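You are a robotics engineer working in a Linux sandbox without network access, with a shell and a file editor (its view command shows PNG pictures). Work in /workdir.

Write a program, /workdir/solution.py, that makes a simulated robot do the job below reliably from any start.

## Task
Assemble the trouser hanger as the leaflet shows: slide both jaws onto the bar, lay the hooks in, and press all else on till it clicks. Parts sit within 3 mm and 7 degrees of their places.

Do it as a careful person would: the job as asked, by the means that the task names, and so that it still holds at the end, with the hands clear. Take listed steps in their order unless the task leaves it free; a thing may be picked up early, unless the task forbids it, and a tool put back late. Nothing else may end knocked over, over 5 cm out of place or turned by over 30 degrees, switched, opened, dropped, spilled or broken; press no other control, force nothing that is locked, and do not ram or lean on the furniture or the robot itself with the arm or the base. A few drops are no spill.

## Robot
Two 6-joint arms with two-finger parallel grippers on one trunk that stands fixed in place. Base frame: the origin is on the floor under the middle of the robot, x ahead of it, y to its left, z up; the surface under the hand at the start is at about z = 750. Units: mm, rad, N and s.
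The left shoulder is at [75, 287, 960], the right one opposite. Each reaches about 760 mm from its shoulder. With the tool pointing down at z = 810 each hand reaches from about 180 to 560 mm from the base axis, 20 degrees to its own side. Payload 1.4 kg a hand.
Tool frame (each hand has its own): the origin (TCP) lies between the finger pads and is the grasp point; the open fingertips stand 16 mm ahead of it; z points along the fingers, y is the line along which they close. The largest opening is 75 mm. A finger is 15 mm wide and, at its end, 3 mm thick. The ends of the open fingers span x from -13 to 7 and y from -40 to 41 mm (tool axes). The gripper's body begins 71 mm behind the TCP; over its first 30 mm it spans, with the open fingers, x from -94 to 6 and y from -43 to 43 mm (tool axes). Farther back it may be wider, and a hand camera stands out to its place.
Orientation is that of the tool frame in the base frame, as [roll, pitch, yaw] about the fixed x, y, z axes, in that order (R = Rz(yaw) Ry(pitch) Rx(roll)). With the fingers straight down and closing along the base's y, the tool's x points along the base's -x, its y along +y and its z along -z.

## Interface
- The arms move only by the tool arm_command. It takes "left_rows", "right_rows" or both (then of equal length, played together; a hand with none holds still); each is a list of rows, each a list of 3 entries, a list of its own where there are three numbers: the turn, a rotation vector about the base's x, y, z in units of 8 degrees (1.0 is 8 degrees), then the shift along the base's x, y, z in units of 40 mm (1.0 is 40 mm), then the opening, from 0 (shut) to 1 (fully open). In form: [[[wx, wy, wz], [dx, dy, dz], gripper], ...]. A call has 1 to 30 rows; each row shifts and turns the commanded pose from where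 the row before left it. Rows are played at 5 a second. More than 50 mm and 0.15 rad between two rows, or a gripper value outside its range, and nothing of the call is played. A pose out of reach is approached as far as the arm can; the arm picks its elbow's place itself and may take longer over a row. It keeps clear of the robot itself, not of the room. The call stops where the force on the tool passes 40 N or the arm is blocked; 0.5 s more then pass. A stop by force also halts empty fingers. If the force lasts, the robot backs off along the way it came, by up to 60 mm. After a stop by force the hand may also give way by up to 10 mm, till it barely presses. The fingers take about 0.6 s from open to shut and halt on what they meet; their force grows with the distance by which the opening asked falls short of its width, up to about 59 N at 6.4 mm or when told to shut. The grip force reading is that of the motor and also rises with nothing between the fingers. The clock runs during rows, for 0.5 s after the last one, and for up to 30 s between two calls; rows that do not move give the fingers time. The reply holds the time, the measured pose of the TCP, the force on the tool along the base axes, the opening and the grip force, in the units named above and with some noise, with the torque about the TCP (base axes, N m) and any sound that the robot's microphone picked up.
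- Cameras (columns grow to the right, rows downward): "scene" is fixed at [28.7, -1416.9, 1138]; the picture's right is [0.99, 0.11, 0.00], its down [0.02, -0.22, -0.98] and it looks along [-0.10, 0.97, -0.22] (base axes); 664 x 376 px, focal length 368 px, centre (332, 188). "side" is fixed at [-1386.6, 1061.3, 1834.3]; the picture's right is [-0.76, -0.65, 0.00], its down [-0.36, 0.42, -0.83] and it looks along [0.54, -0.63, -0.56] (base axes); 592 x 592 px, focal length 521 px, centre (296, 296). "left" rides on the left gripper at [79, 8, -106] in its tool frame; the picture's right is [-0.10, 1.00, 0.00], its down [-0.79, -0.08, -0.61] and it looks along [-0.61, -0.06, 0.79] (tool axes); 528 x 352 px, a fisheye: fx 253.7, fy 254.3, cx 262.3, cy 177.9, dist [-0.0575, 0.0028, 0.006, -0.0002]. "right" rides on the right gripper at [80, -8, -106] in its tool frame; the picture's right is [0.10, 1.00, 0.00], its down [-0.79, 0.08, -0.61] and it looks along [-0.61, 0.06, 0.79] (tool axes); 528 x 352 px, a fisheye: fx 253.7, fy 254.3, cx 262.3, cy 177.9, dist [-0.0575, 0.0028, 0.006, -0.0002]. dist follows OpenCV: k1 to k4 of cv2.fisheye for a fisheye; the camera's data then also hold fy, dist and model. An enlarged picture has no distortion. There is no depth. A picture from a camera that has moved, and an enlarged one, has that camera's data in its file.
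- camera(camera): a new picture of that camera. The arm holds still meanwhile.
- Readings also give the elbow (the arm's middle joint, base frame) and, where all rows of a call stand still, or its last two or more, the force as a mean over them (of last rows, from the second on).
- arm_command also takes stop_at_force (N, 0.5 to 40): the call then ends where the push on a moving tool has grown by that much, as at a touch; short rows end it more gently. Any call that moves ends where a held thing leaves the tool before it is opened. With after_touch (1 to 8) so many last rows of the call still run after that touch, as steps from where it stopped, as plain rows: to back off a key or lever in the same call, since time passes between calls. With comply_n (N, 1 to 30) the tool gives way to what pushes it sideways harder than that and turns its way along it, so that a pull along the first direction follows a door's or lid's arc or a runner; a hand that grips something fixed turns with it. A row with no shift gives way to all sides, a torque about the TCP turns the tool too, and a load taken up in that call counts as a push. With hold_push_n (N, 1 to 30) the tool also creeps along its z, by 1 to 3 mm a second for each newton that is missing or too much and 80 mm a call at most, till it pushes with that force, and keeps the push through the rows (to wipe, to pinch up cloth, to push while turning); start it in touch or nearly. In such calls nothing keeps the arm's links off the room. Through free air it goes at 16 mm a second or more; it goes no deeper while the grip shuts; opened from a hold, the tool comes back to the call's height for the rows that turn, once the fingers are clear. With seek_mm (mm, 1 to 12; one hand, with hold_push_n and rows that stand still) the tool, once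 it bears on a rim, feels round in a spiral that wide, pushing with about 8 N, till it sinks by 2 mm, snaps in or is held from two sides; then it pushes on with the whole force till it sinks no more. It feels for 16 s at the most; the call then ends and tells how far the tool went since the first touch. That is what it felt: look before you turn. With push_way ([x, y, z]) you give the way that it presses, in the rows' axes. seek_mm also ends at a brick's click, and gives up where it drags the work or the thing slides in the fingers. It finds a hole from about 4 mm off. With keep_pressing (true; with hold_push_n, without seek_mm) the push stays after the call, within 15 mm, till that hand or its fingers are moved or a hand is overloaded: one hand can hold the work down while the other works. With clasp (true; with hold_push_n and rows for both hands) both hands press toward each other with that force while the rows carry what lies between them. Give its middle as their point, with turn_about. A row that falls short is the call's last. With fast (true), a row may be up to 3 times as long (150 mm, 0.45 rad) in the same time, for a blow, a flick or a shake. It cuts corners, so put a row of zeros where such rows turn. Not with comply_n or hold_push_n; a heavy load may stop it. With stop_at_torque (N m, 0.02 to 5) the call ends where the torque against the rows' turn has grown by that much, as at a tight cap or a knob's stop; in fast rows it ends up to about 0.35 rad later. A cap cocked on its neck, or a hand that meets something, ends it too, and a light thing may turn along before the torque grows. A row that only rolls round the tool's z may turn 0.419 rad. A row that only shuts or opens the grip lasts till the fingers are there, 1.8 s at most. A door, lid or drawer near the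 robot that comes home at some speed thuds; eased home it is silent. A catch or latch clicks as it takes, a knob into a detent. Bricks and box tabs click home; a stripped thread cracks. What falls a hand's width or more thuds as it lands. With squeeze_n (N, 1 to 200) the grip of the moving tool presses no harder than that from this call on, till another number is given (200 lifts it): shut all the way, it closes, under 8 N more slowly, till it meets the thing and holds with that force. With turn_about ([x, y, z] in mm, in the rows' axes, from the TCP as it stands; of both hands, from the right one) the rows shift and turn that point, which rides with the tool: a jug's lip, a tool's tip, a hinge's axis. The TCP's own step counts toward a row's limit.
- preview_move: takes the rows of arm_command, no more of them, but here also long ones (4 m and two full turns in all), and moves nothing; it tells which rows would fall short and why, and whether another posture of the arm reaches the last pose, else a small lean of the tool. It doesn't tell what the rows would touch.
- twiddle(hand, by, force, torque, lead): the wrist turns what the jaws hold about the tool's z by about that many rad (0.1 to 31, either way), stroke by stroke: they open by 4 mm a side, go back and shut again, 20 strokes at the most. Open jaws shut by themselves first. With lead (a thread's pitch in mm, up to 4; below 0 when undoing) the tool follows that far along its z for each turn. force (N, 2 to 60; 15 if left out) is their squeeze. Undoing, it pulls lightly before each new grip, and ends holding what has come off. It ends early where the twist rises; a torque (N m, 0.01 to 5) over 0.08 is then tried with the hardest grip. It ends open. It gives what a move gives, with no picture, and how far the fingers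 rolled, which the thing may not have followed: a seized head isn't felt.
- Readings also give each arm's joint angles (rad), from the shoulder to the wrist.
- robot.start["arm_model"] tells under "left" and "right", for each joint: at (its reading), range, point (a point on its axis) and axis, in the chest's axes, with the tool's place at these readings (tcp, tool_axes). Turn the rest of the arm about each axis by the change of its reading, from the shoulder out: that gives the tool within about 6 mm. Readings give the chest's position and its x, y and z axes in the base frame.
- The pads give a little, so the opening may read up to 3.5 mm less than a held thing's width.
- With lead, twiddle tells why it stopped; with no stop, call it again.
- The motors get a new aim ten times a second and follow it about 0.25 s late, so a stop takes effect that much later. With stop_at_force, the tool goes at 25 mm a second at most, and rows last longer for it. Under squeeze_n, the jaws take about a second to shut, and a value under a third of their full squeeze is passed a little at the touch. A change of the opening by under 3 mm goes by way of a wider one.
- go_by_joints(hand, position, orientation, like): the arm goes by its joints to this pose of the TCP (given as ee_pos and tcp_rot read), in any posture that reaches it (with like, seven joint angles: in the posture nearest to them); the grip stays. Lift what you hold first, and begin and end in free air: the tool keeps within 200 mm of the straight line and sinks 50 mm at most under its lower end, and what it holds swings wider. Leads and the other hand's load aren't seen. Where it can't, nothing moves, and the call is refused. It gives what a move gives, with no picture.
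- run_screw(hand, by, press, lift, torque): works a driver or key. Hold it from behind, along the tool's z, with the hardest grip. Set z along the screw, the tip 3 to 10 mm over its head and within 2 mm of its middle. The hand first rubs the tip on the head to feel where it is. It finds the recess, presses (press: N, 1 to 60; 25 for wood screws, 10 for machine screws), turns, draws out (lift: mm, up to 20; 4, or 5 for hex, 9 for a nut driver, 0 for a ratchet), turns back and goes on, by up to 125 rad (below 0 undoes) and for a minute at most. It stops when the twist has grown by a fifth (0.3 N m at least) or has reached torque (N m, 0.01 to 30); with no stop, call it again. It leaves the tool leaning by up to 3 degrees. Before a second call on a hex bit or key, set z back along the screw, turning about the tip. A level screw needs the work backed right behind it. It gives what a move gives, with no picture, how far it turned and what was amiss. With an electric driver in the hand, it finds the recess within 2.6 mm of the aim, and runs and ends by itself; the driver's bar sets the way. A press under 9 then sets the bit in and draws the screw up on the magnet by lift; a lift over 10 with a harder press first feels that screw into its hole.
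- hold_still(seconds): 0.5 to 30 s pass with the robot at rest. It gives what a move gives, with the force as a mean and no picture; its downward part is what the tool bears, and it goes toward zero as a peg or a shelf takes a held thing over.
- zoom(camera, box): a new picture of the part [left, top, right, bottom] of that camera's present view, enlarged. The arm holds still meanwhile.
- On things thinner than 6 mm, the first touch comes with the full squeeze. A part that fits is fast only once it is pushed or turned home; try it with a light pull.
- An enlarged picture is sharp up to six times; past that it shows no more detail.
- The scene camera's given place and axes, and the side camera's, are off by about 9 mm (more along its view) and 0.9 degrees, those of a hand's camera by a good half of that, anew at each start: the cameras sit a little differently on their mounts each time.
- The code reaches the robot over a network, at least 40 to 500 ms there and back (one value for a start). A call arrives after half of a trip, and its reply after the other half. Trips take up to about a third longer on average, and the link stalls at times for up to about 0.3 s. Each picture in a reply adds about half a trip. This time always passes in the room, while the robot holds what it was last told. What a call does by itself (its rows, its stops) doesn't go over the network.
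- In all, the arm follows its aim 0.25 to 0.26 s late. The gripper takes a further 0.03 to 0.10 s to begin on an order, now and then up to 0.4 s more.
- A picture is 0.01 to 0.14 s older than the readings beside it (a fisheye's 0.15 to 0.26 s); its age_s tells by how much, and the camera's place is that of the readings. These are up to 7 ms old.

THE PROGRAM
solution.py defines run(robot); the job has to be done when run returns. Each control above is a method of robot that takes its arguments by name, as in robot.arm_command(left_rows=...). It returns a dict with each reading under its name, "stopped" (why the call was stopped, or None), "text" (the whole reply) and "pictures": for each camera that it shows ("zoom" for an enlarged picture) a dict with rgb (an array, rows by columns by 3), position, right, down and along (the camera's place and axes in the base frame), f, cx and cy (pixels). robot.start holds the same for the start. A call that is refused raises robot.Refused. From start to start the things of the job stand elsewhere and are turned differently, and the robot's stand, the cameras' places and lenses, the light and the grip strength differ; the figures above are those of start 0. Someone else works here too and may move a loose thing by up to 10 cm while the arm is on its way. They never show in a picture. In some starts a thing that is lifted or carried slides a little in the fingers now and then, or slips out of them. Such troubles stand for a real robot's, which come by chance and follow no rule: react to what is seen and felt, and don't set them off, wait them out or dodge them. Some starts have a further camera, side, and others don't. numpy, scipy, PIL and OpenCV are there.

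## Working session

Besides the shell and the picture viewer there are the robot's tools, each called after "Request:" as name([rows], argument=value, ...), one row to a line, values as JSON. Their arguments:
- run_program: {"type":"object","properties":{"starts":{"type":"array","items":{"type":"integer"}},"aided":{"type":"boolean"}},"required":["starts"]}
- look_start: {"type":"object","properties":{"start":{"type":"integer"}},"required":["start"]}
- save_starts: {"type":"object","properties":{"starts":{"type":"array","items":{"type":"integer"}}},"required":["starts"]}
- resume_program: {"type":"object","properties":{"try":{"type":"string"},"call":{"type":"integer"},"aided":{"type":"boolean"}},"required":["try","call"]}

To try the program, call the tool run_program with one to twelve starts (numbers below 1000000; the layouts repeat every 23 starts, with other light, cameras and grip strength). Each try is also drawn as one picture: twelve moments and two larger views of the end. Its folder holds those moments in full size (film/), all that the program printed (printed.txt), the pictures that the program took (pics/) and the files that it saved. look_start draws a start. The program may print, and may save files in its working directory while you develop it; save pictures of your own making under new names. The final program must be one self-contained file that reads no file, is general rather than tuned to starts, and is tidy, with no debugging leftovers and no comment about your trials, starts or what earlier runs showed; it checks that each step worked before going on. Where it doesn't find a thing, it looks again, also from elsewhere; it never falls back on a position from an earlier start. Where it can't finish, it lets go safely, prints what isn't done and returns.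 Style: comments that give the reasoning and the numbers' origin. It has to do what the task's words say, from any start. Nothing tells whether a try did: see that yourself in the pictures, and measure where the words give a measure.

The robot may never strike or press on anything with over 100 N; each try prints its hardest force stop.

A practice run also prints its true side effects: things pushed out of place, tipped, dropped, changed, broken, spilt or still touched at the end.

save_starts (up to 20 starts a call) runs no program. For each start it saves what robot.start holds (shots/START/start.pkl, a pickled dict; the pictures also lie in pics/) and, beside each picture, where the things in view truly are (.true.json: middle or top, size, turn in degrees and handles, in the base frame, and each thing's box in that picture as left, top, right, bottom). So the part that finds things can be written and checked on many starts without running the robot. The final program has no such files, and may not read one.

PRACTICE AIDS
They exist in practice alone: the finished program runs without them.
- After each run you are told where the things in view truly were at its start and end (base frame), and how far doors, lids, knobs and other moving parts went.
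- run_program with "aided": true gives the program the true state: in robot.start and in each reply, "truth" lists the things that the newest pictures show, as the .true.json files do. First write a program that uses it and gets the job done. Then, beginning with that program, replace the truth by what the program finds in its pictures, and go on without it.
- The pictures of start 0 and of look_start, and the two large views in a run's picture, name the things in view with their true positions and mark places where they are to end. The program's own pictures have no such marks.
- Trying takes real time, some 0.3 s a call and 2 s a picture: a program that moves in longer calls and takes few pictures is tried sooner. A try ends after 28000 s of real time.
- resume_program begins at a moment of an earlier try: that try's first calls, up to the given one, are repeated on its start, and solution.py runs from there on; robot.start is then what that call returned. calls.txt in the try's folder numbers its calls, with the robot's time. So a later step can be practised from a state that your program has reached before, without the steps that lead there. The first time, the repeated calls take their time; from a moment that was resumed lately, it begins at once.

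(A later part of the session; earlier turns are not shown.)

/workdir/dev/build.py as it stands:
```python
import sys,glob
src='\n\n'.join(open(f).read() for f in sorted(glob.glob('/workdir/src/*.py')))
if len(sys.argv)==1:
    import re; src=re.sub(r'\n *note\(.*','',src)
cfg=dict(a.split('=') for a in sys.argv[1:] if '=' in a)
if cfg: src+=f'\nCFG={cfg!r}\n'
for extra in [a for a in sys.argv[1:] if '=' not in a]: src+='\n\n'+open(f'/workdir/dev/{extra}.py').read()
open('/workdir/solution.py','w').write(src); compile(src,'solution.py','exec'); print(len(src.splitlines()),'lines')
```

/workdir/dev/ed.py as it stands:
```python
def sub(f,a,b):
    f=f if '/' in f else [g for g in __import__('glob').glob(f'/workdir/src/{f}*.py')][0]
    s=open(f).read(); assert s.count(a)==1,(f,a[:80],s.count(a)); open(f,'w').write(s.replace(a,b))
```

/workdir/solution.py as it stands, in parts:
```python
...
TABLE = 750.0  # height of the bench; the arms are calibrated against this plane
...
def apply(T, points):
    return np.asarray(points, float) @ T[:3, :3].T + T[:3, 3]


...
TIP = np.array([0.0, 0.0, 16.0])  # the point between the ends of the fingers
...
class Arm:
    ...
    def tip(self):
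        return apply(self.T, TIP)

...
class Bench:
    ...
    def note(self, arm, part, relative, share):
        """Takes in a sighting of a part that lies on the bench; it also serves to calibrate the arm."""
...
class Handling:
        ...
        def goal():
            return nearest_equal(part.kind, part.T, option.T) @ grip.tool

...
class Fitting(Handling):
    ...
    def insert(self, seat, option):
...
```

View /workdir/pics/v.png

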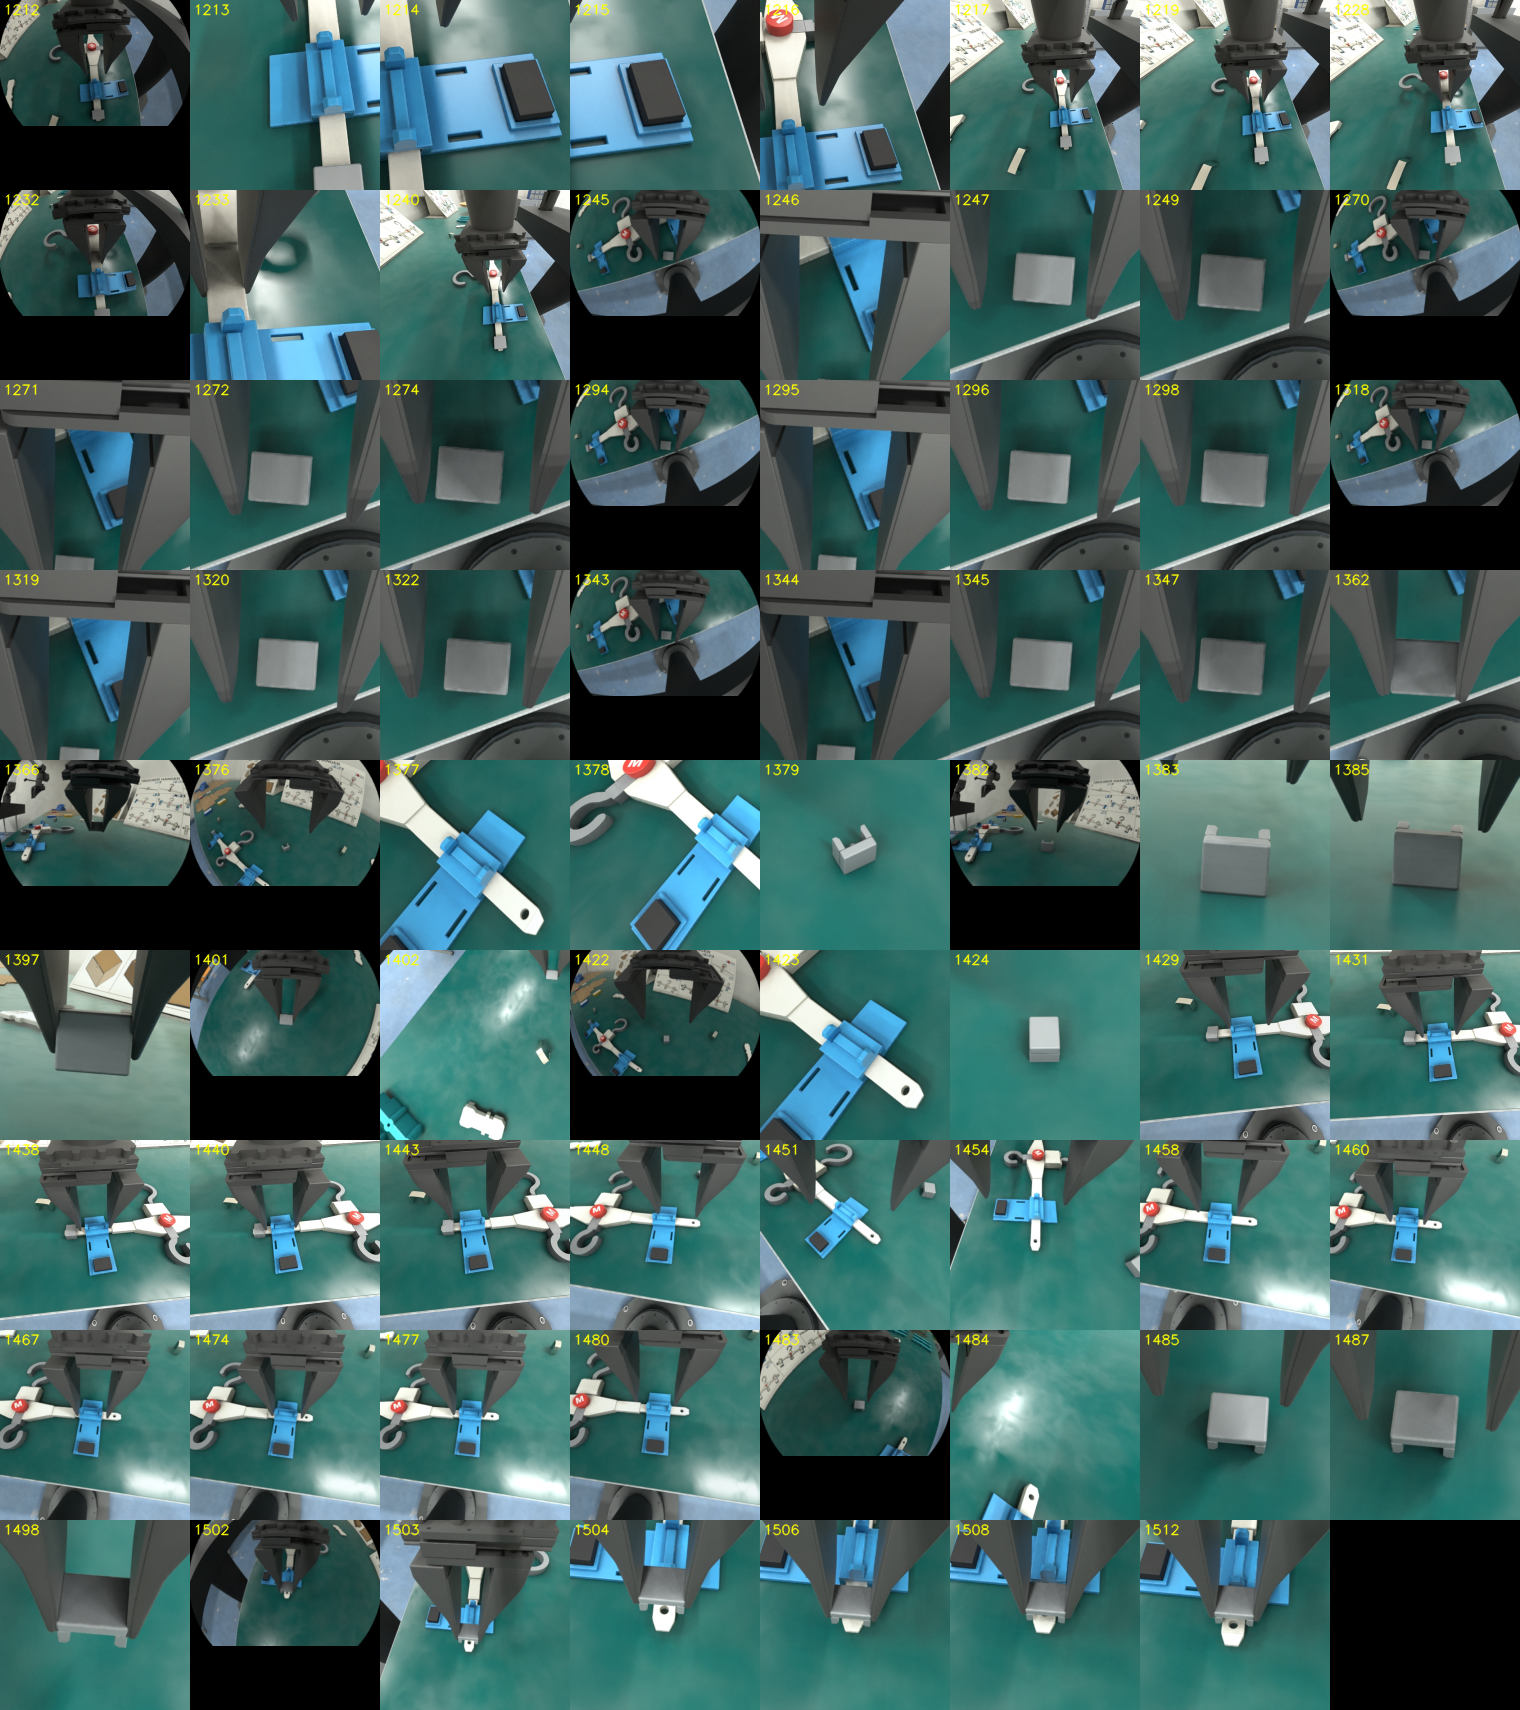

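```bash
cd /workdir; cat src/30_vision.py
```

```text
# --------------------------------------------------------------------------------------
# Vision: a part is located by laying its edges on the edges in a picture
# --------------------------------------------------------------------------------------

class View:
    """A picture, taken with the camera at pose T."""

    def __init__(self, picture, T):
        self.T = T
        self.rgb = np.asarray(picture["rgb"])
        self.size = np.array(self.rgb.shape[1::-1])
        self.focal = np.array([picture["f"], picture.get("fy", picture["f"])], float)
        self.centre = np.array([picture["cx"], picture["cy"]], float)
        self.dist = np.array(picture["dist"], float) if picture.get("model") == "fisheye" else None

    def image(self):
        return cv2.GaussianBlur(self.rgb.astype(np.float32), (0, 0), 0.8)

    @property
    def eye(self):
        return self.T[:3, 3]

    def project(self, points):
        v = (np.asarray(points, float) - self.eye) @ self.T[:3, :3]
        if self.dist is None:
            return v[..., :2] / np.maximum(v[..., 2:], 1e-3) * self.focal + self.centre
        off = np.hypot(v[..., :1], v[..., 1:2]) + 1e-9
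        angle = np.minimum(np.arctan2(off, v[..., 2:]), 1.7)
        return v[..., :2] / off * angle * np.polyval([*self.dist[::-1], 1], angle ** 2) * self.focal + self.centre

    def on_plane(self, pixels, height):
        """Where the pixels' rays meet a level plane; rays that miss it end far away."""
        v = (np.asarray(pixels, float) - self.centre) / self.focal
        if self.dist is not None:
            v = cv2.fisheye.undistortPoints(v.reshape(-1, 1, 2), np.eye(3), self.dist).reshape(-1, 2)
        rays = np.c_[v, np.ones(len(v))] @ self.T[:3, :3].T
        return self.eye + rays * (height - self.eye[2]) / np.minimum(rays[:, 2:], -0.02)

    def inside(self, pixels):
        ok = ((pixels > 3) & (pixels < self.size - 3)).all(axis=-1)
        if self.dist is not None:  # the fisheye's picture is black beyond about 1 rad
            ok &= np.linalg.norm((pixels - self.centre) / self.focal, axis=-1) < 1.0
        return ok

    def sample(self, pixels):
        return cv2.remap(self.image, (pixels - 0.5).astype(np.float32), None, cv2.INTER_LINEAR,
                         borderMode=cv2.BORDER_REPLICATE)

    def silhouette(self, bodies, grow):
        mask = np.zeros(self.size[::-1], np.uint8)
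        for body in bodies:
            for piece in body.shape.pieces:
                # Midpoints let the hull follow the lines that the fisheye bends.
                points = (piece[:, None] + piece).reshape(-1, 3) / 2 if len(piece) <= 8 else piece
                pixels = np.clip(self.project(apply(body.T, points)), -5000, 5000).astype(np.int32)
                cv2.fillConvexPoly(mask, cv2.convexHull(pixels), 1)
        return cv2.dilate(mask, np.ones((2 * grow + 1,) * 2, np.uint8)) > 0


class Body:
    """A shape at a pose.  With a carrier it keeps its pose relative to that and moves along."""

    def __init__(self, shape, T):
        self.shape, self.carrier, self.local = shape, None, T

    @property
    def T(self):
        return self.local if self.carrier is None else self.carrier.T @ self.local

    @T.setter
    def T(self, T):
        self.local = T if self.carrier is None else inv(self.carrier.T) @ T

    @property
    def centre(self):
        return apply(self.T, self.shape.middle)

    def ride_on(self, carrier):
        T = self.T
        self.carrier = carrier
        self.T = T


def ramp(value, zero, one):
    return np.clip((value - zero) / (one - zero), 0, 1)


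def likeness(rgb, colour):
    """0 to 1.  The green mat has about half as much red as green; white, grey and black have as much."""
    r, g, b = (rgb[..., i] + 6.0 for i in range(3))
    if colour == "mat":
        return ramp(r / g, 0.84, 0.68) * (1 - likeness(rgb, "blue"))
    if colour == "blue":  # in a bright picture its blue is clipped, and it pales to cyan
        return np.maximum(ramp(b / g, 1.14, 1.3), ramp(b, 190, 215) * ramp(b - r, 30, 52) * ramp(b - g, -12, -4))
    if colour == "red":
        return ramp(r / g, 1.2, 1.6)
    neutral = ramp(r / g, 0.68, 0.84) * ramp(r / g, 1.7, 1.4)
    return 0.6 + 0.4 * neutral if colour in ("steel", "mirror") else neutral  # these show what is around them


Edges = collections.namedtuple("Edges", "points across along outline")


def visible_edges(view, body, others, most):
    """At most about `most` edge points of the body that neither it nor the others hide."""
    T = body.T
    points, rounded, across, along, outline = body.shape.edges(apply(inv(T), view.eye))
    keep = np.flatnonzero(view.inside(view.project(apply(T, points))))
    keep = keep[::max(1, round(len(keep) / most))]
    world = apply(T, points[keep])
    sight = unit(view.eye - world)
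    seen = np.ones(len(keep), bool)
    for other in [o for o in others if o is not body] + [body]:
        offset = other.centre - view.eye
        near = seen & (offset @ offset - (sight @ offset) ** 2 < (other.shape.radius + 1) ** 2)
        if near.any():
            back = inv(other.T)
            seen[near] = ~other.shape.hides(apply(back, world[near]), apply(back, view.eye),
                                            -0.05 if other is body else 0.4)
    keep = keep[seen]
    return Edges(apply(T, rounded[keep]), across[keep] @ T[:3, :3].T, along[keep] @ T[:3, :3].T, outline[keep])


def tone(rgb):
    """The square root evens out the grain between dark and bright faces."""
    return np.sqrt(rgb + 10) * 20


def match_edges(view, edges, colour, reach):
    """For each edge point: how far outward the picture's edge lies, how clear it is, and its noise."""
    pixels = view.project(edges.points)
    step = view.project(edges.points + 0.1 * edges.across) - pixels
    per_mm = np.linalg.norm(step, axis=1) * 10
    side = unit(view.project(edges.points + 0.1 * edges.along) - pixels) * np.clip(0.3 * np.median(per_mm), 0.7, 2.5)
    span = np.clip(reach * np.median(per_mm), 1.5, 40)
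    offsets = np.arange(-int(span) - 3, int(span) + 4)
    line = pixels[:, None] + offsets[:, None] * unit(step)[:, None]
    profile = sum(view.sample(line + k * side[:, None]) for k in (-1, 0, 1)) / 3
    tones = tone(profile)
    slope = np.linalg.norm(tones[:, 2:] - tones[:, :-2], axis=2) / 2
    before, here, after = slope[:, :-2], slope[:, 1:-1], slope[:, 2:]
    peak = (here >= before) & (here > after) & (here > 2.5)
    place = offsets[2:-2] + 0.5 * (before - after) / np.minimum(before - 2 * here + after, -1e-6)
    like = likeness(profile, colour)
    inner, outer = like[:, :-4], like[:, 4:]
    right_colours = inner * np.where(edges.outline[:, None], 1 - 0.4 * outer, outer)
    clarity = peak * (0.15 + 0.85 * right_colours) * here / (here + 8)
    best = np.arange(len(pixels)), np.argmax(clarity * np.exp(-(offsets[2:-2] / span) ** 2), axis=1)
    noise = np.hypot(0.08, 0.35 / per_mm) * np.where(edges.outline, 1, 1.6)  # the model's and the pixels' share
    return np.where(clarity[best] > 0, place[best], 0) / per_mm, clarity[best], noise


Fit = collections.namedtuple("Fit", "share count")


def fit(view, body, others, slack, pivot=None, reaches=(2, 1.2, 0.7, 0.4, 0.4), riders=()):
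    """Moves the body, with the `riders` that it carries, onto its edges in the picture, in ever narrower searches.

    `slack` is how far its pose may be off: mm along and degrees about its own axes, at `pivot`.
    Returns the share of the edge points in sight that found their edge, and how many were in sight.
    """
    pivot = body.shape.middle if pivot is None else np.asarray(pivot, float)
    prior = 1 / np.r_[slack[:3], np.radians(slack[3:])] ** 2
    total = np.zeros(6)
    for reach in reaches:
        matches = []
        for member in (body, *riders):
            edges = visible_edges(view, member, others, 250 if reach > 1 else 500)
            if len(edges.points) >= 12:
                matches.append((*edges, *match_edges(view, edges, member.shape.colour, reach)))
        if not matches:
            return Fit(0.0, 0)
        points, across, _, outline, offset, clarity, noise = map(np.concatenate, zip(*matches))
        across = across @ body.T[:3, :3]
        J = np.c_[across, np.cross(apply(inv(body.T), points) - pivot, across)]
        change = np.zeros(6)
        for softness in (0.8, 0.5, 0.3, 0.2):
            width = np.maximum(softness * reach, 1.5 * noise)
            weight = clarity / (1 + ((offset - J @ change) / width) ** 2) ** 2 / (noise ** 2 + (0.1 * reach) ** 2)
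            weight /= 6  # neighbouring points share their errors
            H = (J.T * weight) @ J + np.diag(prior)
            change = np.linalg.solve(H, J.T @ (weight * offset) - prior * total)
        total += change
        body.T = body.T @ motion(pivot, change)
    found = (clarity > 0.15) & (np.abs(offset - J @ change) < 3 * noise)
    # Edges between two faces of one colour are often too faint to see, so they count for less.
    return Fit(np.average(found, weights=np.where(outline, 1, 0.4)), len(found))


def search(view, body, others, reach, degrees=(0,), pivot=None, per_mm=1.6):
    """Tries all level shifts up to `reach` at the given turns.  Returns (score, pose) for each turn."""
    centre = body.centre if pivot is None else apply(body.T, pivot)
    scale = view.focal[0] / np.linalg.norm(centre - view.eye)
    shrink = min(1.0, per_mm / scale)
    small = cv2.resize(view.image, None, fx=shrink, fy=shrink, interpolation=cv2.INTER_AREA)
    like = likeness(small, body.shape.colour).astype(np.float32)
    gx, gy, lx, ly = (cv2.Sobel(a, cv2.CV_32F, *d) / 8 for a in (tone(small), like) for d in ((1, 0), (0, 1)))
    xx, xy, yy = (np.sum(a * b, axis=2) for a, b in ((gx, gx), (gx, gy), (gy, gy)))
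    kernel = np.ones((3, 3), np.uint8)
    near_colour = 0.3 + 0.7 * cv2.dilate(like, kernel)
    half = int(reach * scale * shrink) + 1
    maps = []  # for each of 16 outward directions: how well each pixel would do as such an edge
    for c, s in ((math.cos(a), math.sin(a)) for a in np.arange(16) * np.pi / 8):
        square = np.maximum(xx * (c * c) + xy * (2 * c * s) + yy * (s * s), 0)
        slope = np.sqrt(square)
        score = (square / (xx + yy + 1e-6)) ** 2 * slope / (slope + 6) * near_colour
        score *= 0.7 + np.clip(-2 * (lx * c + ly * s), -0.6, 0.3)
        maps.append(np.pad(cv2.GaussianBlur(cv2.dilate(score, kernel), (0, 0), 0.8), half + 1, constant_values=0.1))
    pixels_per_shift = (view.project(centre + np.eye(3)[:2]) - view.project(centre)).T * shrink
    others = [o for o in others if o is not body]
    results = []
    for turn in np.radians(degrees):
        trial = Body(body.shape, turned(body.T, centre, turn))
        edges = visible_edges(view, trial, others, 160)
        if len(edges.points) < 12:
            results.append((0.0, trial.T))
            continue
        pixels = view.project(edges.points)
        normal = (view.project(edges.points + 0.1 * edges.along) - pixels)[:, ::-1] * [1, -1]
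        normal *= np.sign(np.sum(normal * (view.project(edges.points + 0.1 * edges.across) - pixels), axis=1))[:, None]
        directions = np.round(np.arctan2(normal[:, 1], normal[:, 0]) * 8 / np.pi).astype(int) % 16
        weights = np.where(edges.outline, 1.0, 0.4).astype(np.float32)
        votes = np.zeros((2 * half + 1,) * 2, np.float32)
        for (x, y), k, weight in zip((pixels * shrink).astype(int) + 1, directions, weights):
            votes += weight * maps[k][y:y + 2 * half + 1, x:x + 2 * half + 1]
        y, x = np.unravel_index(np.argmax(votes), votes.shape)
        step = np.linalg.solve(pixels_per_shift, [x - half, y - half])
        results.append((votes[y, x] / weights.sum(), shift(*step) @ trial.T))
    return results


def best_of(results):
    return max(results, key=lambda result: result[0])


def blobs(view, known):
    """Patches of a wide picture that are neither mat nor a known body: (colour, bench points) for each."""
    rows, columns = np.indices(view.size[::-1])
    pixels = np.stack([columns, rows], axis=-1) + 0.5
    free = view.inside(pixels) & ~view.silhouette(known, 3)
    for colour in ("white", "blue", "red"):  # "white" also takes grey, black and steel
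        count, labels, stats, _ = cv2.connectedComponentsWithStats(
            (free & (likeness(view.image, colour) > 0.5)).astype(np.uint8))
        for label in range(1, count):
            if 20 < stats[label, cv2.CC_STAT_AREA] < 25000:
                mask = (labels == label).astype(np.uint8)
                rim = max(cv2.findContours(mask, cv2.RETR_EXTERNAL, cv2.CHAIN_APPROX_NONE)[0], key=len)[:, 0]
                yield colour, view.on_plane(rim + 0.5, TABLE + 8)


def enclosing_ball(patch):
    (x, y), radius = cv2.minEnclosingCircle(patch[:, :2].astype(np.float32))
    return np.array([x, y, patch[0, 2]]), radius


def share_in_sight(view, body, others):
    """How much of the body is in the picture and not behind one of the others."""
    points = apply(body.T, body.shape.points[::len(body.shape.points) // 60])
    seen = view.inside(view.project(points))
    for other in others:
        if other is not body:
            seen &= ~other.shape.hides(apply(inv(other.T), points), apply(inv(other.T), view.eye), -0.5)
    return seen.mean()


def has_its_shade(view, body, others):
    """Against the mat's green, black is about 0.6 times as bright, grey 1.6, steel 1.9 and white 2.3."""
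    low, high = dict(black=(0, 1.05), grey=(1.05, 9), steel=(0.9, 9), white=(1.3, 9)).get(body.shape.colour, (0, 9))
    green = view.image[::2, ::2, 1]
    own = green[(view.silhouette([body], 0) & ~view.silhouette(others, 2))[::2, ::2]]
    mat = green[likeness(view.image[::2, ::2], "mat") > 0.9]
    return len(own) > 0 and len(mat) > 0 and low < np.percentile(own, 75) / np.median(mat) < high


def find(view, kind, centre, reach, others):
    """The best poses of one kind near `centre`, at any turn, as (share of edges found, body)."""
    shape = kind.shape
    start = Body(shape, flat(*centre[:2], 0) @ shift(*-shape.middle[:2]))
    coarse = 6 / shape.radius ** 0.6  # so coarse that a turn of 5 degrees moves no edge by much over a pixel
    results = search(view, start, others, reach, range(0, kind.period, 10), per_mm=coarse)
    scores = np.array([score for score, _ in results])
    peaks = (scores >= np.roll(scores, 1)) & (scores >= np.roll(scores, -1)) & (scores > max(0.8 * scores.max(), 0.33))
    found = []
    for i in [i for i in np.argsort(-scores) if peaks[i]][:3]:
        body = Body(shape, results[i][1])
        turns = (-5, -2.5, 0, 2.5, 5)
        body.T = best_of(search(view, body, others, 2 + shape.radius / 25, turns, per_mm=1.5 * coarse))[1]
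        reaches = [r for r in (9, 7, 5, 4, 3) if r < shape.radius / 10] + [3, 2, 1.5, 1, 0.6, 0.5]
        share = fit(view, body, others, [30, 30, 25, 3, 3, 10], reaches=reaches).share
        if (share > 0.55 and abs(body.T[2, 3] - TABLE) < 35 and share_in_sight(view, body, others) > 0.55
                and has_its_shade(view, body, others)):
            found.append((share, body))
    return found


def find_propped(view, bodies, others, reach, degrees):
    """The best pose, near one of the bodies, of a part that may lean on something: (share of edges found, body)."""
    guesses = []
    for body, tilt in itertools.product(bodies, [(0, 0, 0)] + circle(0, 0, 0.33, 0, 6)):
        start = Body(body.shape, motion(body.centre, (0, 0, 0, *tilt)) @ body.T)
        guesses += [(score, Body(body.shape, T)) for score, T in search(view, start, others, reach, degrees)]
    return best_of([(fit(view, body, others, [8, 8, 8, 12, 12, 8], reaches=(3, 2, 2, 1.5, 1, 0.6, 0.4)).share, body)
                    for _, body in sorted(guesses, key=lambda guess: -guess[0])[:8]])


def recognise(view, colour, patch, kinds, others):
    """The part in a patch as (share of edges found, kind, pose), or None."""
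    centre, radius = enclosing_ball(patch)
    found = []
    for kind in kinds:
        size = kind.shape.radius
        if (kind.shape.colour if kind.shape.colour in ("blue", "red") else "white") == colour \
                and 0.55 * size < radius < 1.3 * size + 10:
            for share, body in find(view, kind, centre, 8 + size / 4, others):
                # A mere corner of something larger can find most of a small part's edges.
                fills_patch = (np.linalg.norm(view.project(patch) - view.project(body.centre), axis=1).max()
                               < np.linalg.norm(view.project(apply(body.T, kind.shape.corners))
                                                - view.project(body.centre), axis=1).max() * (1 + 5 / size))
                if share > (0.65 if fills_patch else 0.85):
                    found.append((share, kind, body.T))
    return best_of(found) if found else None
```

```bash
cd /workdir; cp solution.py /tmp/solution_033.py; cat dev/ed.py; python3 - <<'E'
import sys; sys.path.insert(0,'/workdir/dev')
from ed import sub
sub('70','''        miss = arm.tip - apply(goal(), TIP)
''','''        miss = arm.tip - apply(goal(), TIP)
        note('straddle', str(part), arm.side, 'beyond', beyond, 'miss', miss, 'tip', arm.tip[2] - TABLE, grip.lean, grip.far)
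''')
E
python3 dev/build.py dbg max=1300
```

```text
def sub(f,a,b):
    f=f if '/' in f else [g for g in __import__('glob').glob(f'/workdir/src/{f}*.py')][0]
    s=open(f).read(); assert s.count(a)==1,(f,a[:80],s.count(a)); open(f,'w').write(s.replace(a,b))
2586 lines
```

Request:
run_program(starts=[122,123,116])

```text
start 122: the program ran to its end; ended at 1389 s after 1125 calls; force stops 0; side effects: none; picture: runs/034_start122/film.png
truly, at the start (base frame, mm): white hanger frame middle [449.0, -50.0, 759.0], turned -93.0 degrees; large grey hook middle [593.0, 80.0, 755.0], turned 69.0 degrees; small grey hook middle [653.0, -166.0, 756.0], turned 4.0 degrees; blue hanger jaw middle [564.0, -49.0, 761.0], turned 129.0 degrees; blue hanger jaw middle [414.0, -326.0, 761.0], turned 1.0 degrees; white neck cover middle [367.0, 170.0, 757.0], turned -96.0 degrees; red size button middle [319.0, -164.0, 755.0], turned -97.0 degrees; black grip pad middle [673.0, 226.0, 754.0], turned -147.0 degrees; white hanger lever middle [565.0, 229.0, 754.0], turned 15.0 degrees; wide steel spring middle [400.0, 258.0, 760.0], turned 78.0 degrees; grey end stop middle [598.0, 313.0, 757.0], turned -134.0 degrees; black grip pad middle [578.0, -153.0, 754.0], turned -77.0 degrees; white hanger lever middle [528.0, -445.0, 754.0], turned -69.0 degrees; wide steel spring middle [549.0, -262.0, 760.0], turned -19.0 degrees; grey end stop middle [303.0, -45.0, 757.0], turned 140.0 degrees; blue packet middle [375.0, 465.0, 758.0], turned -6.0 degrees
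truly, at the end (base frame, mm): white hanger frame middle [390.0, -68.0, 759.0], turned -92.0 degrees; large grey hook middle [444.0, -70.0, 755.0], turned -92.0 degrees; small grey hook middle [350.0, -67.0, 756.0], turned -92.0 degrees; blue hanger jaw middle [367.0, 52.0, 761.0], turned -92.0 degrees; blue hanger jaw middle [358.0, -186.0, 761.0], turned -91.0 degrees; white neck cover middle [406.0, -69.0, 759.0], turned -92.0 degrees; red size button middle [378.0, -68.0, 767.0], turned -23.0 degrees; black grip pad middle [331.0, 53.0, 757.0], turned 89.0 degrees; white hanger lever middle [367.0, 52.0, 765.0], turned -93.0 degrees; wide steel spring middle [359.0, 52.0, 761.0], turned 88.0 degrees; grey end stop middle [384.0, 87.0, 757.0], turned 88.0 degrees; black grip pad middle [322.0, -185.0, 757.0], turned -91.0 degrees; white hanger lever middle [358.0, -186.0, 765.0], turned -91.0 degrees; wide steel spring middle [350.0, -186.0, 761.0], turned 89.0 degrees; grey end stop middle [372.0, -223.0, 757.0], turned -95.0 degrees; blue packet middle [375.0, 465.0, 758.0], turned -6.0 degrees
the frame is no longer where it was
OPEN: []
real 2561 cpu 91

start 123: the program ran to its end; ended at 1805 s after 1228 calls; force stops 0; side effects: none; picture: runs/034_start123/film.png
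truly, at the start (base frame, mm): white hanger frame middle [457.0, -60.0, 759.0], turned -90.0 degrees; large grey hook middle [612.0, 39.0, 755.0], turned 87.0 degrees; small grey hook middle [629.0, -69.0, 756.0], turned 90.0 degrees; blue hanger jaw middle [484.0, 223.0, 761.0], turned -158.0 degrees; blue hanger jaw middle [340.0, -277.0, 761.0], turned 148.0 degrees; white neck cover middle [376.0, 293.0, 757.0], turned 35.0 degrees; red size button middle [536.0, -96.0, 755.0], turned -100.0 degrees; black grip pad middle [312.0, -59.0, 754.0], turned 136.0 degrees; white hanger lever middle [363.0, 53.0, 754.0], turned -161.0 degrees; wide steel spring middle [594.0, 186.0, 760.0], turned 80.0 degrees; grey end stop middle [496.0, 138.0, 757.0], turned 164.0 degrees; black grip pad middle [563.0, -56.0, 754.0], turned 164.0 degrees; white hanger lever middle [551.0, -245.0, 754.0], turned 3.0 degrees; wide steel spring middle [633.0, -266.0, 760.0], turned 159.0 degrees; grey end stop middle [547.0, -150.0, 757.0], turned 69.0 degrees; teal dryer arm middle [375.0, -559.0, 758.0], turned 2.0 degrees
truly, at the end (base frame, mm): white hanger frame middle [388.0, 77.0, 759.0], turned -89.0 degrees; large grey hook middle [441.0, 77.0, 755.0], turned -91.0 degrees; small grey hook middle [347.0, 76.0, 756.0], turned -88.0 degrees; blue hanger jaw middle [358.0, 195.0, 761.0], turned -87.0 degrees; blue hanger jaw middle [362.0, -42.0, 761.0], turned -89.0 degrees; white neck cover middle [403.0, 77.0, 759.0], turned 91.0 degrees; red size button middle [376.0, 77.0, 767.0], turned -62.0 degrees; white hanger lever middle [358.0, 195.0, 765.0], turned -87.0 degrees; wide steel spring middle [350.0, 195.0, 761.0], turned 93.0 degrees; grey end stop middle [374.0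, 232.0, 757.0], turned 90.0 degrees; black grip pad middle [326.0, -43.0, 757.0], turned -90.0 degrees; white hanger lever middle [362.0, -42.0, 765.0], turned -89.0 degrees; wide steel spring middle [354.0, -42.0, 761.0], turned -89.0 degrees; grey end stop middle [378.0, -78.0, 757.0], turned 91.0 degrees; blue packet middle [375.0, 465.0, 758.0], turned -6.0 degrees; teal dryer arm middle [375.0, -559.0, 758.0], turned 2.0 degrees
truly, parts that move: brown mailer right front ear turns from 90 (shut) to 0 (open) degrees: -0 at the start, -0 to -0 on the way, -0 at the end; brown mailer right inner wall turns from 90 (shut) to 0 (open) degrees: 0 at the start, 0 to 0 on the way, 0 at the end
the fingers did not get round the pad
OPEN: []
real 3013 cpu 91

start 116: the program ran to its end; ended at 1480 s after 1301 calls; force stops 0; side effects: none; picture: runs/034_start116/film.png
truly, at the start (base frame, mm): white hanger frame middle [507.0, -60.0, 759.0], turned -90.0 degrees; large grey hook middle [615.0, 114.0, 755.0], turned 91.0 degrees; small grey hook middle [375.0, -466.0, 756.0], turned -21.0 degrees; blue hanger jaw middle [418.0, 231.0, 761.0], turned 158.0 degrees; blue hanger jaw middle [367.0, -110.0, 761.0], turned 140.0 degrees; white neck cover middle [727.0, 243.0, 757.0], turned -141.0 degrees; red size button middle [441.0, -98.0, 755.0], turned -138.0 degrees; black grip pad middle [497.0, 283.0, 754.0], turned 135.0 degrees; white hanger lever middle [387.0, 55.0, 754.0], turned 171.0 degrees; wide steel spring middle [544.0, 214.0, 760.0], turned -141.0 degrees; grey end stop middle [393.0, -225.0, 757.0], turned -108.0 degrees; black grip pad middle [686.0, -275.0, 754.0], turned 75.0 degrees; white hanger lever middle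 [598.0, -414.0, 754.0], turned -157.0 degrees; wide steel spring middle [673.0, -171.0, 760.0], turned -130.0 degrees; grey end stop middle [634.0, -107.0, 757.0], turned 58.0 degrees; blue packet middle [425.0, 465.0, 758.0], turned -6.0 degrees
truly, at the end (base frame, mm): white hanger frame middle [400.0, 34.0, 759.0], turned -90.0 degrees; large grey hook middle [453.0, 34.0, 755.0], turned -89.0 degrees; small grey hook middle [360.0, 34.0, 756.0], turned -90.0 degrees; blue hanger jaw middle [372.0, 152.0, 761.0], turned -89.0 degrees; blue hanger jaw middle [373.0, -86.0, 761.0], turned -90.0 degrees; white neck cover middle [416.0, 34.0, 759.0], turned -89.0 degrees; red size button middle [388.0, 34.0, 767.0], turned -128.0 degrees; black grip pad middle [336.0, 152.0, 757.0], turned 91.0 degrees; white hanger lever middle [372.0, 152.0, 765.0], turned -89.0 degrees; wide steel spring middle [364.0, 152.0, 761.0], turned -89.0 degrees; grey end stop middle [389.0, -121.0, 757.0], turned -93.0 degrees; black grip pad middle [337.0, -86.0, 757.0], turned 90.0 degrees; white hanger lever middle [373.0, -86.0, 765.0], turned -89.0 degrees; wide steel spring middle [365.0, -86.0, 761.0], turned -90.0 degrees; grey end stop middle [388.0, 189.0, 757.0], turned -91.0 degrees; blue packet middle [425.0, 465.0, 758.0], turned -6.0 degrees
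the jaw has been moved
^^^^^^^^
  File "solution.py", line 2167, in adjust_jaw
    arm.glide(shift(z=2) @ jaw.T @ tool)
    ~~~~~~~~~^^^^^^^^^^^^^^^^^^^^^^^^^^^
  File "solution.py", line 958, in glide
    self.follow([self.q + (q - self.q) * math.sin(s * np.pi / 2) for s in np.arange(1, count + 1) / count], opening)
    ~~~~~~~~~~~^^^^^^^^^^^^^^^^^^^^^^^^^^^^^^^^^^^^^^^^^^^^^^^^^^^^^^^^^^^^^^^^^^^^^^^^^^^^^^^^^^^^^^^^^^^^^^^^^^^^^
  File "solution.py", line 940, in follow
    self.play(aims + [aims[-1]] * 2 + [last], opening)
    ~~~~~~~~~^^^^^^^^^^^^^^^^^^^^^^^^^^^^^^^^^^^^^^^^^
  File "solution.py", line 908, in play
    reply = self.robot.arm_command(**{self.side + "_rows": rows[first:first + 30]}, **options)
  File "solution.py", line 2476, in f
    if len(s.calls)>int(CFG.get('max',1700)): raise RuntimeError('cap')
                                              ^^^^^^^^^^^^^^^^^^^^^^^^^
RuntimeError: cap

real 2718 cpu 90
```

```bash
cd /workdir; diff -r src /tmp/src_033; for s in 122 123 116; do echo == $s; dev/lg 034_start$s | grep "fingers\|straddle\|SETBACK"; done
```

```text
diff -r src/70_handling.py /tmp/src_033/70_handling.py
132d131
<         note('straddle', str(part), arm.side, 'beyond', beyond, 'miss', miss, 'tip', arm.tip[2] - TABLE, grip.lean, grip.far)
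== 122
[5 p1] fingers left 0.99 [-1.52 1.04 -6.9 ]
[73 p53] fingers right 0.97 [3.88 -0.24 -2.59]
[152 p118] SETBACK the frame is no longer where it was
[168 p123] straddle frame right beyond [-0.08 -1.14 2.01] miss [-0.04 -0.49 0.2 ] tip 4.78 10 False
[192 p130] straddle small hook right beyond [1.13 1.75 -1.51] miss [-0.24 -1.12 -0.52] tip 4.72 35 True
[213 p135] straddle small hook right beyond [0.67 1.05 -1.16] miss [-0.27 -0.54 -0.5 ] tip 4.72 28 False
[239 p141] straddle end stop right beyond [1.96 -0.49 -3.45] miss [0.22 -0.22 0.36] tip 3.2 0 False
[266 p147] straddle small hook right beyond [-0.03 0.5 -0.81] miss [0.06 -0.02 0.66] tip 3.66 0 False
[314 p160] straddle large hook left beyond [0.82 -0.7 -0.62] miss [0.05 -0.14 -0.08] tip 5.26 28 False
[344 p168] straddle large hook right beyond [0.72 1.42 -1.95] miss [0.37 -0.58 -0.63] tip 3.29 20 False
[396 p182] straddle button right beyond [0.54 0.46 -1.3 ] miss [0.6 0.3 0.4] tip 3.9 0 False
[434 p193] straddle neck cover left beyond [0.71 -0.22 -0.45] miss [-0.21 0.46 -0.58] tip 5.63 20 False
[470 p203] straddle jaw right beyond [0.98 0.81 -1.08] miss [-0.27 -0.44 0.5 ] tip 13.6 20 False
[499 p211] straddle jaw left beyond [-0. -0.06 -0.08] miss [0.28 -0.7 0.47] tip 11.97 0 False
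[538 p224] straddle jaw right beyond [-0.01 0.48 -0.72] miss [0.58 0.34 0.29] tip 11.79 0 False
[577 p237] straddle pad left beyond [-0.87 -0.34 0.39] miss [-0.22 -0.34 -1.06] tip 4.66 40 True
[594 p242] straddle pad left beyond [-0.01 0.04 -0. ] miss [-0.72 0.1 0.44] tip 5.29 28 False
[619 p248] straddle pad left beyond [-0.18 -0.23 0.47] miss [0.2 0.53 0.68] tip 3.98 0 False
[663 p262] straddle pad right beyond [0.67 0.19 -0.58] miss [-0.42 -0.17 -0.63] tip 4.38 20 False
[685 p268] straddle pad right beyond [0.12 -0.07 -0.2 ] miss [-0.6 -0.33 -0.25] tip 3.05 0 False
[728 p279] straddle end stop left beyond [0.66 0.51 -0.71] miss [0.16 0.29 0.14] tip 7.48 28 False
[753 p285] straddle end stop left beyond [0.25 0.15 -0.51] miss [0.14 -0.11 0.62] tip 5.62 0 False
[847 p313] straddle end stop right beyond [0.91 0.62 -1.72] miss [-0.15 -0.29 0.07] tip 4.61 0 False
[917 p330] straddle lever left beyond [0.16 0.22 -0.06] miss [-0.68 -0.31 0.62] tip 3.48 -10 False
[962 p345] straddle lever right beyond [-0.18 -0.08 0.2 ] miss [0.37 -0.05 0.38] tip 3.25 10 False
[995 p356] straddle spring left beyond [-0.08 0.04 0.16] miss [0.42 0.07 -0.12] tip 11.88 0 False
[1059 p375] straddle spring right beyond [-0.19 -0.41 -0.93] miss [-0.01 -0.02 -0.28] tip 11.72 0 False
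== 123
[5 p1] fingers left 0.97 [0.21 3.17 3.93]
[73 p53] fingers right 0.94 [-1.7 -4.5 -6.97]
[162 p121] straddle lever left beyond [0.03 -0.04 0.22] miss [-0.78 0.14 -0.2 ] tip 1.8 0 False
[191 p129] straddle frame right beyond [0.02 0.6 0.97] miss [0.43 0.53 0.25] tip 3.25 0 False
[226 p135] straddle small hook right beyond [2.08 0.05 -1.61] miss [-0.65 -1.25 -0.89] tip 4.28 35 False
[256 p142] straddle small hook right beyond [-0.39 0.7 -1.37] miss [0.31 0.39 -0.34] tip 2.59 0 False
[355 p163] straddle large hook left beyond [1.05 -0.15 -0.75] miss [0.3 -0.47 0.55] tip 6.42 35 False
[383 p170] straddle large hook left beyond [0.03 0.16 -0.51] miss [-0.66 -0.08 -0.55] tip 3.32 10 False
[425 p181] straddle button right beyond [0.06 -0.34 -0.72] miss [0.42 -0. 0.66] tip 5.03 -10 False
[487 p196] straddle neck cover left beyond [0.59 -0.85 -1.28] miss [-0.24 0.5 -0.07] tip 4.32 0 False
[543 p211] straddle jaw left beyond [0.02 -0.13 -0.08] miss [-0.64 -0.26 0.24] tip 11.74 0 False
[587 p224] straddle pad right beyond [0.5 0.65 -1.25] miss [0.05 0.14 0.34] tip 3.64 0 False
[611 p231] straddle jaw right beyond [0.18 -0.2 -0.94] miss [0.01 -0.32 -0.67] tip 11.69 -10 False
[655 p244] straddle pad left beyond [-0.04 0.52 0.67] miss [-0.12 -0.49 -0.53] tip 2.77 0 False
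[714 p258] straddle pad right beyond [0.4 1.78 -1.47] miss [-3.69 -0.42 -2.82] tip 2.3 28 False
[714 p258] SETBACK the fingers did not get round the pad
[725 p261] straddle pad right beyond [1.14 -0.28 -0.82] miss [-0.1 -0.32 -0.41] tip 4.44 28 False
[747 p268] straddle pad right beyond [-0.11 0.17 0.23] miss [0.14 -0.05 -0.05] tip 3.25 0 False
[796 p282] straddle end stop left beyond [1.08 -0.31 -1.39] miss [0.02 -0.24 0.38] tip 6.03 10 False
[878 p302] straddle end stop right beyond [0.31 1.01 -1.26] miss [-0.36 0.63 -0.29] tip 5.47 10 False
[950 p321] straddle lever left beyond [-0.02 0.07 0.09] miss [-0.22 0.12 -0.3 ] tip 1.7 0 False
[992 p334] straddle lever right beyond [0.02 0.06 -0.13] miss [-0.09 -0.65 -0.4 ] tip 1.6 0 False
[1044 p349] straddle spring left beyond [0.1 -0.01 -0.06] miss [-0.69 0.39 0.13] tip 14.48 28 False
[1071 p356] straddle spring left beyond [0.04 -0.03 -0.02] miss [0.45 0.57 0.17] tip 12.17 0 False
[1122 p370] straddle spring right beyond [0.68 -0.31 -0.51] miss [-0.52 -0.28 0.62] tip 12.97 28 False
[1149 p377] straddle spring right beyond [0.29 -0.32 -0.75] miss [0.51 -0.51 0.44] tip 12.44 0 False
== 116
[5 p1] fingers left 0.99 [-5.72 0.39 6.36]
[70 p50] fingers right 1.0 [-4.16 3.99 4.77]
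[147 p108] straddle jaw right beyond [0.29 0.55 -0.06] miss [-0.69 -0.1 0.24] tip 11.74 0 False
[175 p116] straddle lever left beyond [-0.03 0.17 0.02] miss [0.67 -0.2 -0.45] tip 1.55 0 False
[183 p120] SETBACK the jaw has been moved
[210 p126] straddle jaw left beyond [-0.19 -0.01 0.29] miss [-0.08 -0.14 -0.16] tip 11.34 0 False
[235 p133] straddle lever left beyond [-0.04 -0.09 -0.23] miss [-0.56 0.39 -0.58] tip 1.42 0 False
[264 p141] straddle frame right beyond [0.09 -1.36 2.78] miss [0.46 -0.08 0.52] tip 4.95 0 False
[288 p147] straddle small hook right beyond [-0.08 0.15 -0.34] miss [-0.07 -0.32 0.24] tip 3.24 0 False
[382 p170] straddle frame left beyond [0. 0. 0.] miss [-0.15 0.57 0.21] tip 3.29 0 False
[406 p176] straddle large hook left beyond [-0.04 0.2 -0.49] miss [-0.48 -0.61 0.69] tip 4.56 -10 False
[431 p183] straddle large hook left beyond [-0.02 0.04 -0.07] miss [0.37 0.1 -0.16] tip 3.71 10 False
[478 p196] straddle button right beyond [0.78 -1.03 -2.34] miss [0.41 0.64 -0.44] tip 2.04 0 False
[514 p206] straddle neck cover left beyond [-2.42 1.75 1.44] miss [0.73 0.82 -0.78] tip 8.16 47 True
[539 p211] straddle neck cover left beyond [1.18 -0.95 -0.77] miss [0.34 0.26 -0.38] tip 7.25 40 False
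[565 p217] straddle neck cover left beyond [0.75 0.34 -1.4 ] miss [-0.1 -0.7 0.59] tip 4.98 0 False
[598 p228] straddle jaw left beyond [-0.02 -0.07 -0.19] miss [-0.32 0.47 -0.45] tip 11.05 0 False
[640 p241] straddle jaw right beyond [0.07 0.46 -0.83] miss [-0.24 0. -0.55] tip 10.95 0 False
[685 p254] straddle pad left beyond [-0.28 -0.14 0.69] miss [-0.27 0.08 0.24] tip 3.54 0 False
[731 p268] straddle pad right beyond [2.84 -0.88 -2.28] miss [-0.22 0.5 0.47] tip 5.62 40 False
[757 p274] straddle pad right beyond [0.44 -0.21 -0.91] miss [-0.44 0.11 -0.48] tip 2.82 0 False
[815 p288] straddle end stop right beyond [2.19 3.91 -2.35] miss [0.21 -0.16 -0.63] tip 5.93 40 False
[844 p294] straddle end stop left beyond [0.33 0.45 -0.99] miss [-0.23 0.2 0.4 ] tip 5.4 0 False
[926 p314] straddle end stop right beyond [0.28 1.09 -2. ] miss [0.09 0.28 -0.53] tip 3.77 0 False
[1008 p334] straddle lever left beyond [-0. 0.05 0.05] miss [0.41 -0.09 0.65] tip 2.65 0 False
[1056 p348] straddle lever right beyond [0.38 -0.79 -0.8 ] miss [-0.62 -0.15 -0.48] tip 3.23 20 False
[1080 p354] straddle lever right beyond [0.23 0.42 -0.7 ] miss [0.58 -0.02 0.36] tip 2.36 0 False
[1133 p369] straddle spring left beyond [0.1 -0.07 -0.21] miss [0.55 -0.22 0.57] tip 13.43 10 False
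[1197 p384] straddle spring right beyond [0. 0. 0.] miss [-1.09 1.13 0.52] tip 13.73 40 True
[1216 p389] straddle spring right beyond [0.31 0.25 -0.26] miss [-0.41 0.05 0.43] tip 12.78 28 False
[1242 p396] straddle spring right beyond [0.33 -0.57 -1.05] miss [0.39 -0.03 0.35] tip 12.35 0 False
```

```bash
cd /workdir; cat dev/ins; cat > dev/stat_ins.py <<'E'
import glob,re,sys,collections
S=collections.defaultdict(list)
for f in sorted(sum((glob.glob(f'/workdir/runs/{g}/log.txt') for g in sys.argv[1:]),[])):
    cur=None
    for l in open(f):
        m=re.match(r'\[(\d+) p(\d+) \d+s\] (.*)',l)
        if not m: continue
        n,t=int(m[1]),m[3]
        if t.startswith('>> insert'):
            cur=dict(run=f.split('/')[-2],kind=t[10:].split(' <')[0].replace(' on the left','').replace(' on the right',''),n=n,rim=0,slid=0,fail=0)
        elif cur:
            cur['rim']+=t.startswith('RIM'); cur['slid']+=t.startswith('slid'); cur['fail']+=t.startswith('SETBACK')
            if t.startswith('CHECKPOINT'): cur['len']=n-cur['n']; S[cur['kind']].append(cur); cur=None
for k,v in S.items():
    print(k,len(v),'mean calls',sum(c['len'] for c in v)//len(v),'rims',sorted(collections.Counter(c['rim'] for c in v).items()),'slid',sum(c['slid']>0 for c in v),'fail',sum(c['fail']>0 for c in v),[(c['run'],c['n']) for c in v if c['rim']>=2])
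E
python3 dev/stat_ins.py '03[0-4]_*'; dev/lg 034_start122 753 917
```

```text
#!/bin/bash
# usage: ins "end stop" RUN...
k=$1; shift
for r in "$@"; do grep "^\[[0-9]* p" /workdir/runs/$r/log.txt | grep -v "CHECKPOINT\|   fit\|   part \| jaw \[" | sed 's/hold([^)]*) //; s/^\[\([0-9]*\) p[0-9]* [0-9]*s\]/\1/; s/  */ /g; s/\[ /[/g; s/ \]/]/g' | awk -v k="$k" -v r=$r '/>> insert/{on=index($0,"insert " k)>0; if(on) printf "\n%s ", substr(r,10)} /==== advance/{if(index($0,k)==0)on=0} />> pick/{on=0} on&&!/====/{ if(!/>> insert/)$1=""; printf "%s;",$0}' | sed "s/REPLY {'heard': '\([a-z]*\)'}/\1/g; s/aligned/al/g; s/entered/en/g; s/pressed/pr/g; s/ on the / /g; s/\([0-9]\.[0-9]\)[0-9]/\1/g; s/>> insert //; s/cost [0-9.]* //"; done; echo
small hook 39 mean calls 41 rims [(0, 35), (1, 4)] slid 0 fail 0 []
large hook 38 mean calls 29 rims [(0, 37), (1, 1)] slid 0 fail 0 []
button 38 mean calls 29 rims [(0, 37), (1, 1)] slid 0 fail 0 []
neck cover 38 mean calls 28 rims [(0, 35), (1, 3)] slid 0 fail 0 []
pad 73 mean calls 31 rims [(0, 68), (1, 5)] slid 21 fail 0 []
end stop 72 mean calls 43 rims [(0, 67), (1, 5)] slid 1 fail 0 []
lever 72 mean calls 26 rims [(0, 72)] slid 3 fail 0 []
spring 73 mean calls 41 rims [(0, 69), (1, 3), (4, 1)] slid 7 fail 0 [('032_start105', 1008)]
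[753 p285] straddle end stop left beyond [0.25 0.15 -0.51] miss [0.14 -0.11 0.62] tip 5.62 0 False
[756 p286] >> insert end stop on the left <left lean 0 cost 0.3 at [387. 80.] 87>
[761 p289] jaw [-111.92 0.51 -0.15] 0.4 0.88
[776 p294] fit refit end stop 0.93/99 [-0. 0.11 0. ] [-0.6 -2.2 -0.1]
[786 p296] aligned [1.14 0.62 10.59]
[787 p296] entered [-0.58 -1.05 6.39]
[798 p300] aligned [0.37 0.49 5.75]
[799 p300] entered [-0.59 -0.84 2.66]
[802 p301] pressed 4 [-1.43 -0.38 2.27]
[802 p301] RIM
[802 p301] entered [-2.02 -0.34 3.28]
[809 p304] aligned [0.39 0.29 6.26]
[811 p304] entered [-0.39 -1.33 2.38]
[812 p304] REPLY {'heard': 'snap'} 
[812 p304] pressed 4 [-0.54 -1.36 -0.56]
[815 p305] >> adjust_jaw jaw on the left <<run_path>.Grip object at 0x7f3e53038750>
[818 p306] jaw [-112. 0.9 -0.13] -0.15 0.87
[820 p307] jaw [-112.01 1.02 -0.13] -0.14 0.87
[828 p308] jaw [-119.78 0.6 -0.23] 1.61 0.87
[831 p309] jaw [-117.7 0.32 -0.11] 0.3 0.89
[834 p310] jaw [-117.74 0.18 -0.07] 0.34 0.9
[834 p310] >> pick end stop <right lean 0 cost 0.2 at [295. -127.] -150>
[840 p312] fit locate end stop 0.99/142 [-0.67 -0.06 -1.55] [-0.1 0.8 -0.2]
[842 p313] fit locate end stop 0.95/146 [-0.63 -0.11 -1.72] [-0.1 1. 0.2]
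[847 p313] straddle end stop right beyond [0.91 0.62 -1.72] miss [-0.15 -0.29 0.07] tip 4.61 0 False
[850 p314] >> insert end stop on the right <right lean 0 cost 0.3 at [371. -231.] -92>
[854 p316] jaw [119.53 -0.01 -0.16] 0.3 0.76
[861 p319] aligned [-0.8 1.28 10.28]
[867 p319] entered [0.11 -2.23 5. ]
[877 p323] aligned [-0.38 0.46 5.99]
[884 p323] entered [1.51 -2.27 1.61]
[885 p323] pressed 4 [1.25 -3.21 -0.06]
[886 p323] pressed 10 [1.06 -3.41 -0.36]
[887 p323] pressed 14 [1.35 -3.31 -0.26]
[890 p324] fit sits end stop 0.91/171 [0.06 -0.24 0.57] [0.4 0.6 -3. ]
[890 p324] sits end stop on the right 0.91 [0.06 -0.24 0.57] [0.38 0.59 -2.98]
[890 p324] >> press_on end stop on the right
[893 p325] jaw [119.42 0.36 0.11] 0.26 0.76
[894 p326] fit sits end stop 0.87/158 [-0.1 0.12 0.5 ] [1. 0.1 -2.5]
[894 p326] sits end stop on the right 0.96 [-0.37 -0.06 0.88] [1.24 1.36 -1.81]
[905 p327] REPLY {'heard': 'snap'} 
[905 p327] pushed 8 [-0.4 0.77 -0.28]
[906 p327] >> pick lever <left lean -10 cost 1.9 at [568. 232.] 14>
[917 p330] straddle lever left beyond [0.16 0.22 -0.06] miss [-0.68 -0.31 0.62] tip 3.48 -10 False
```

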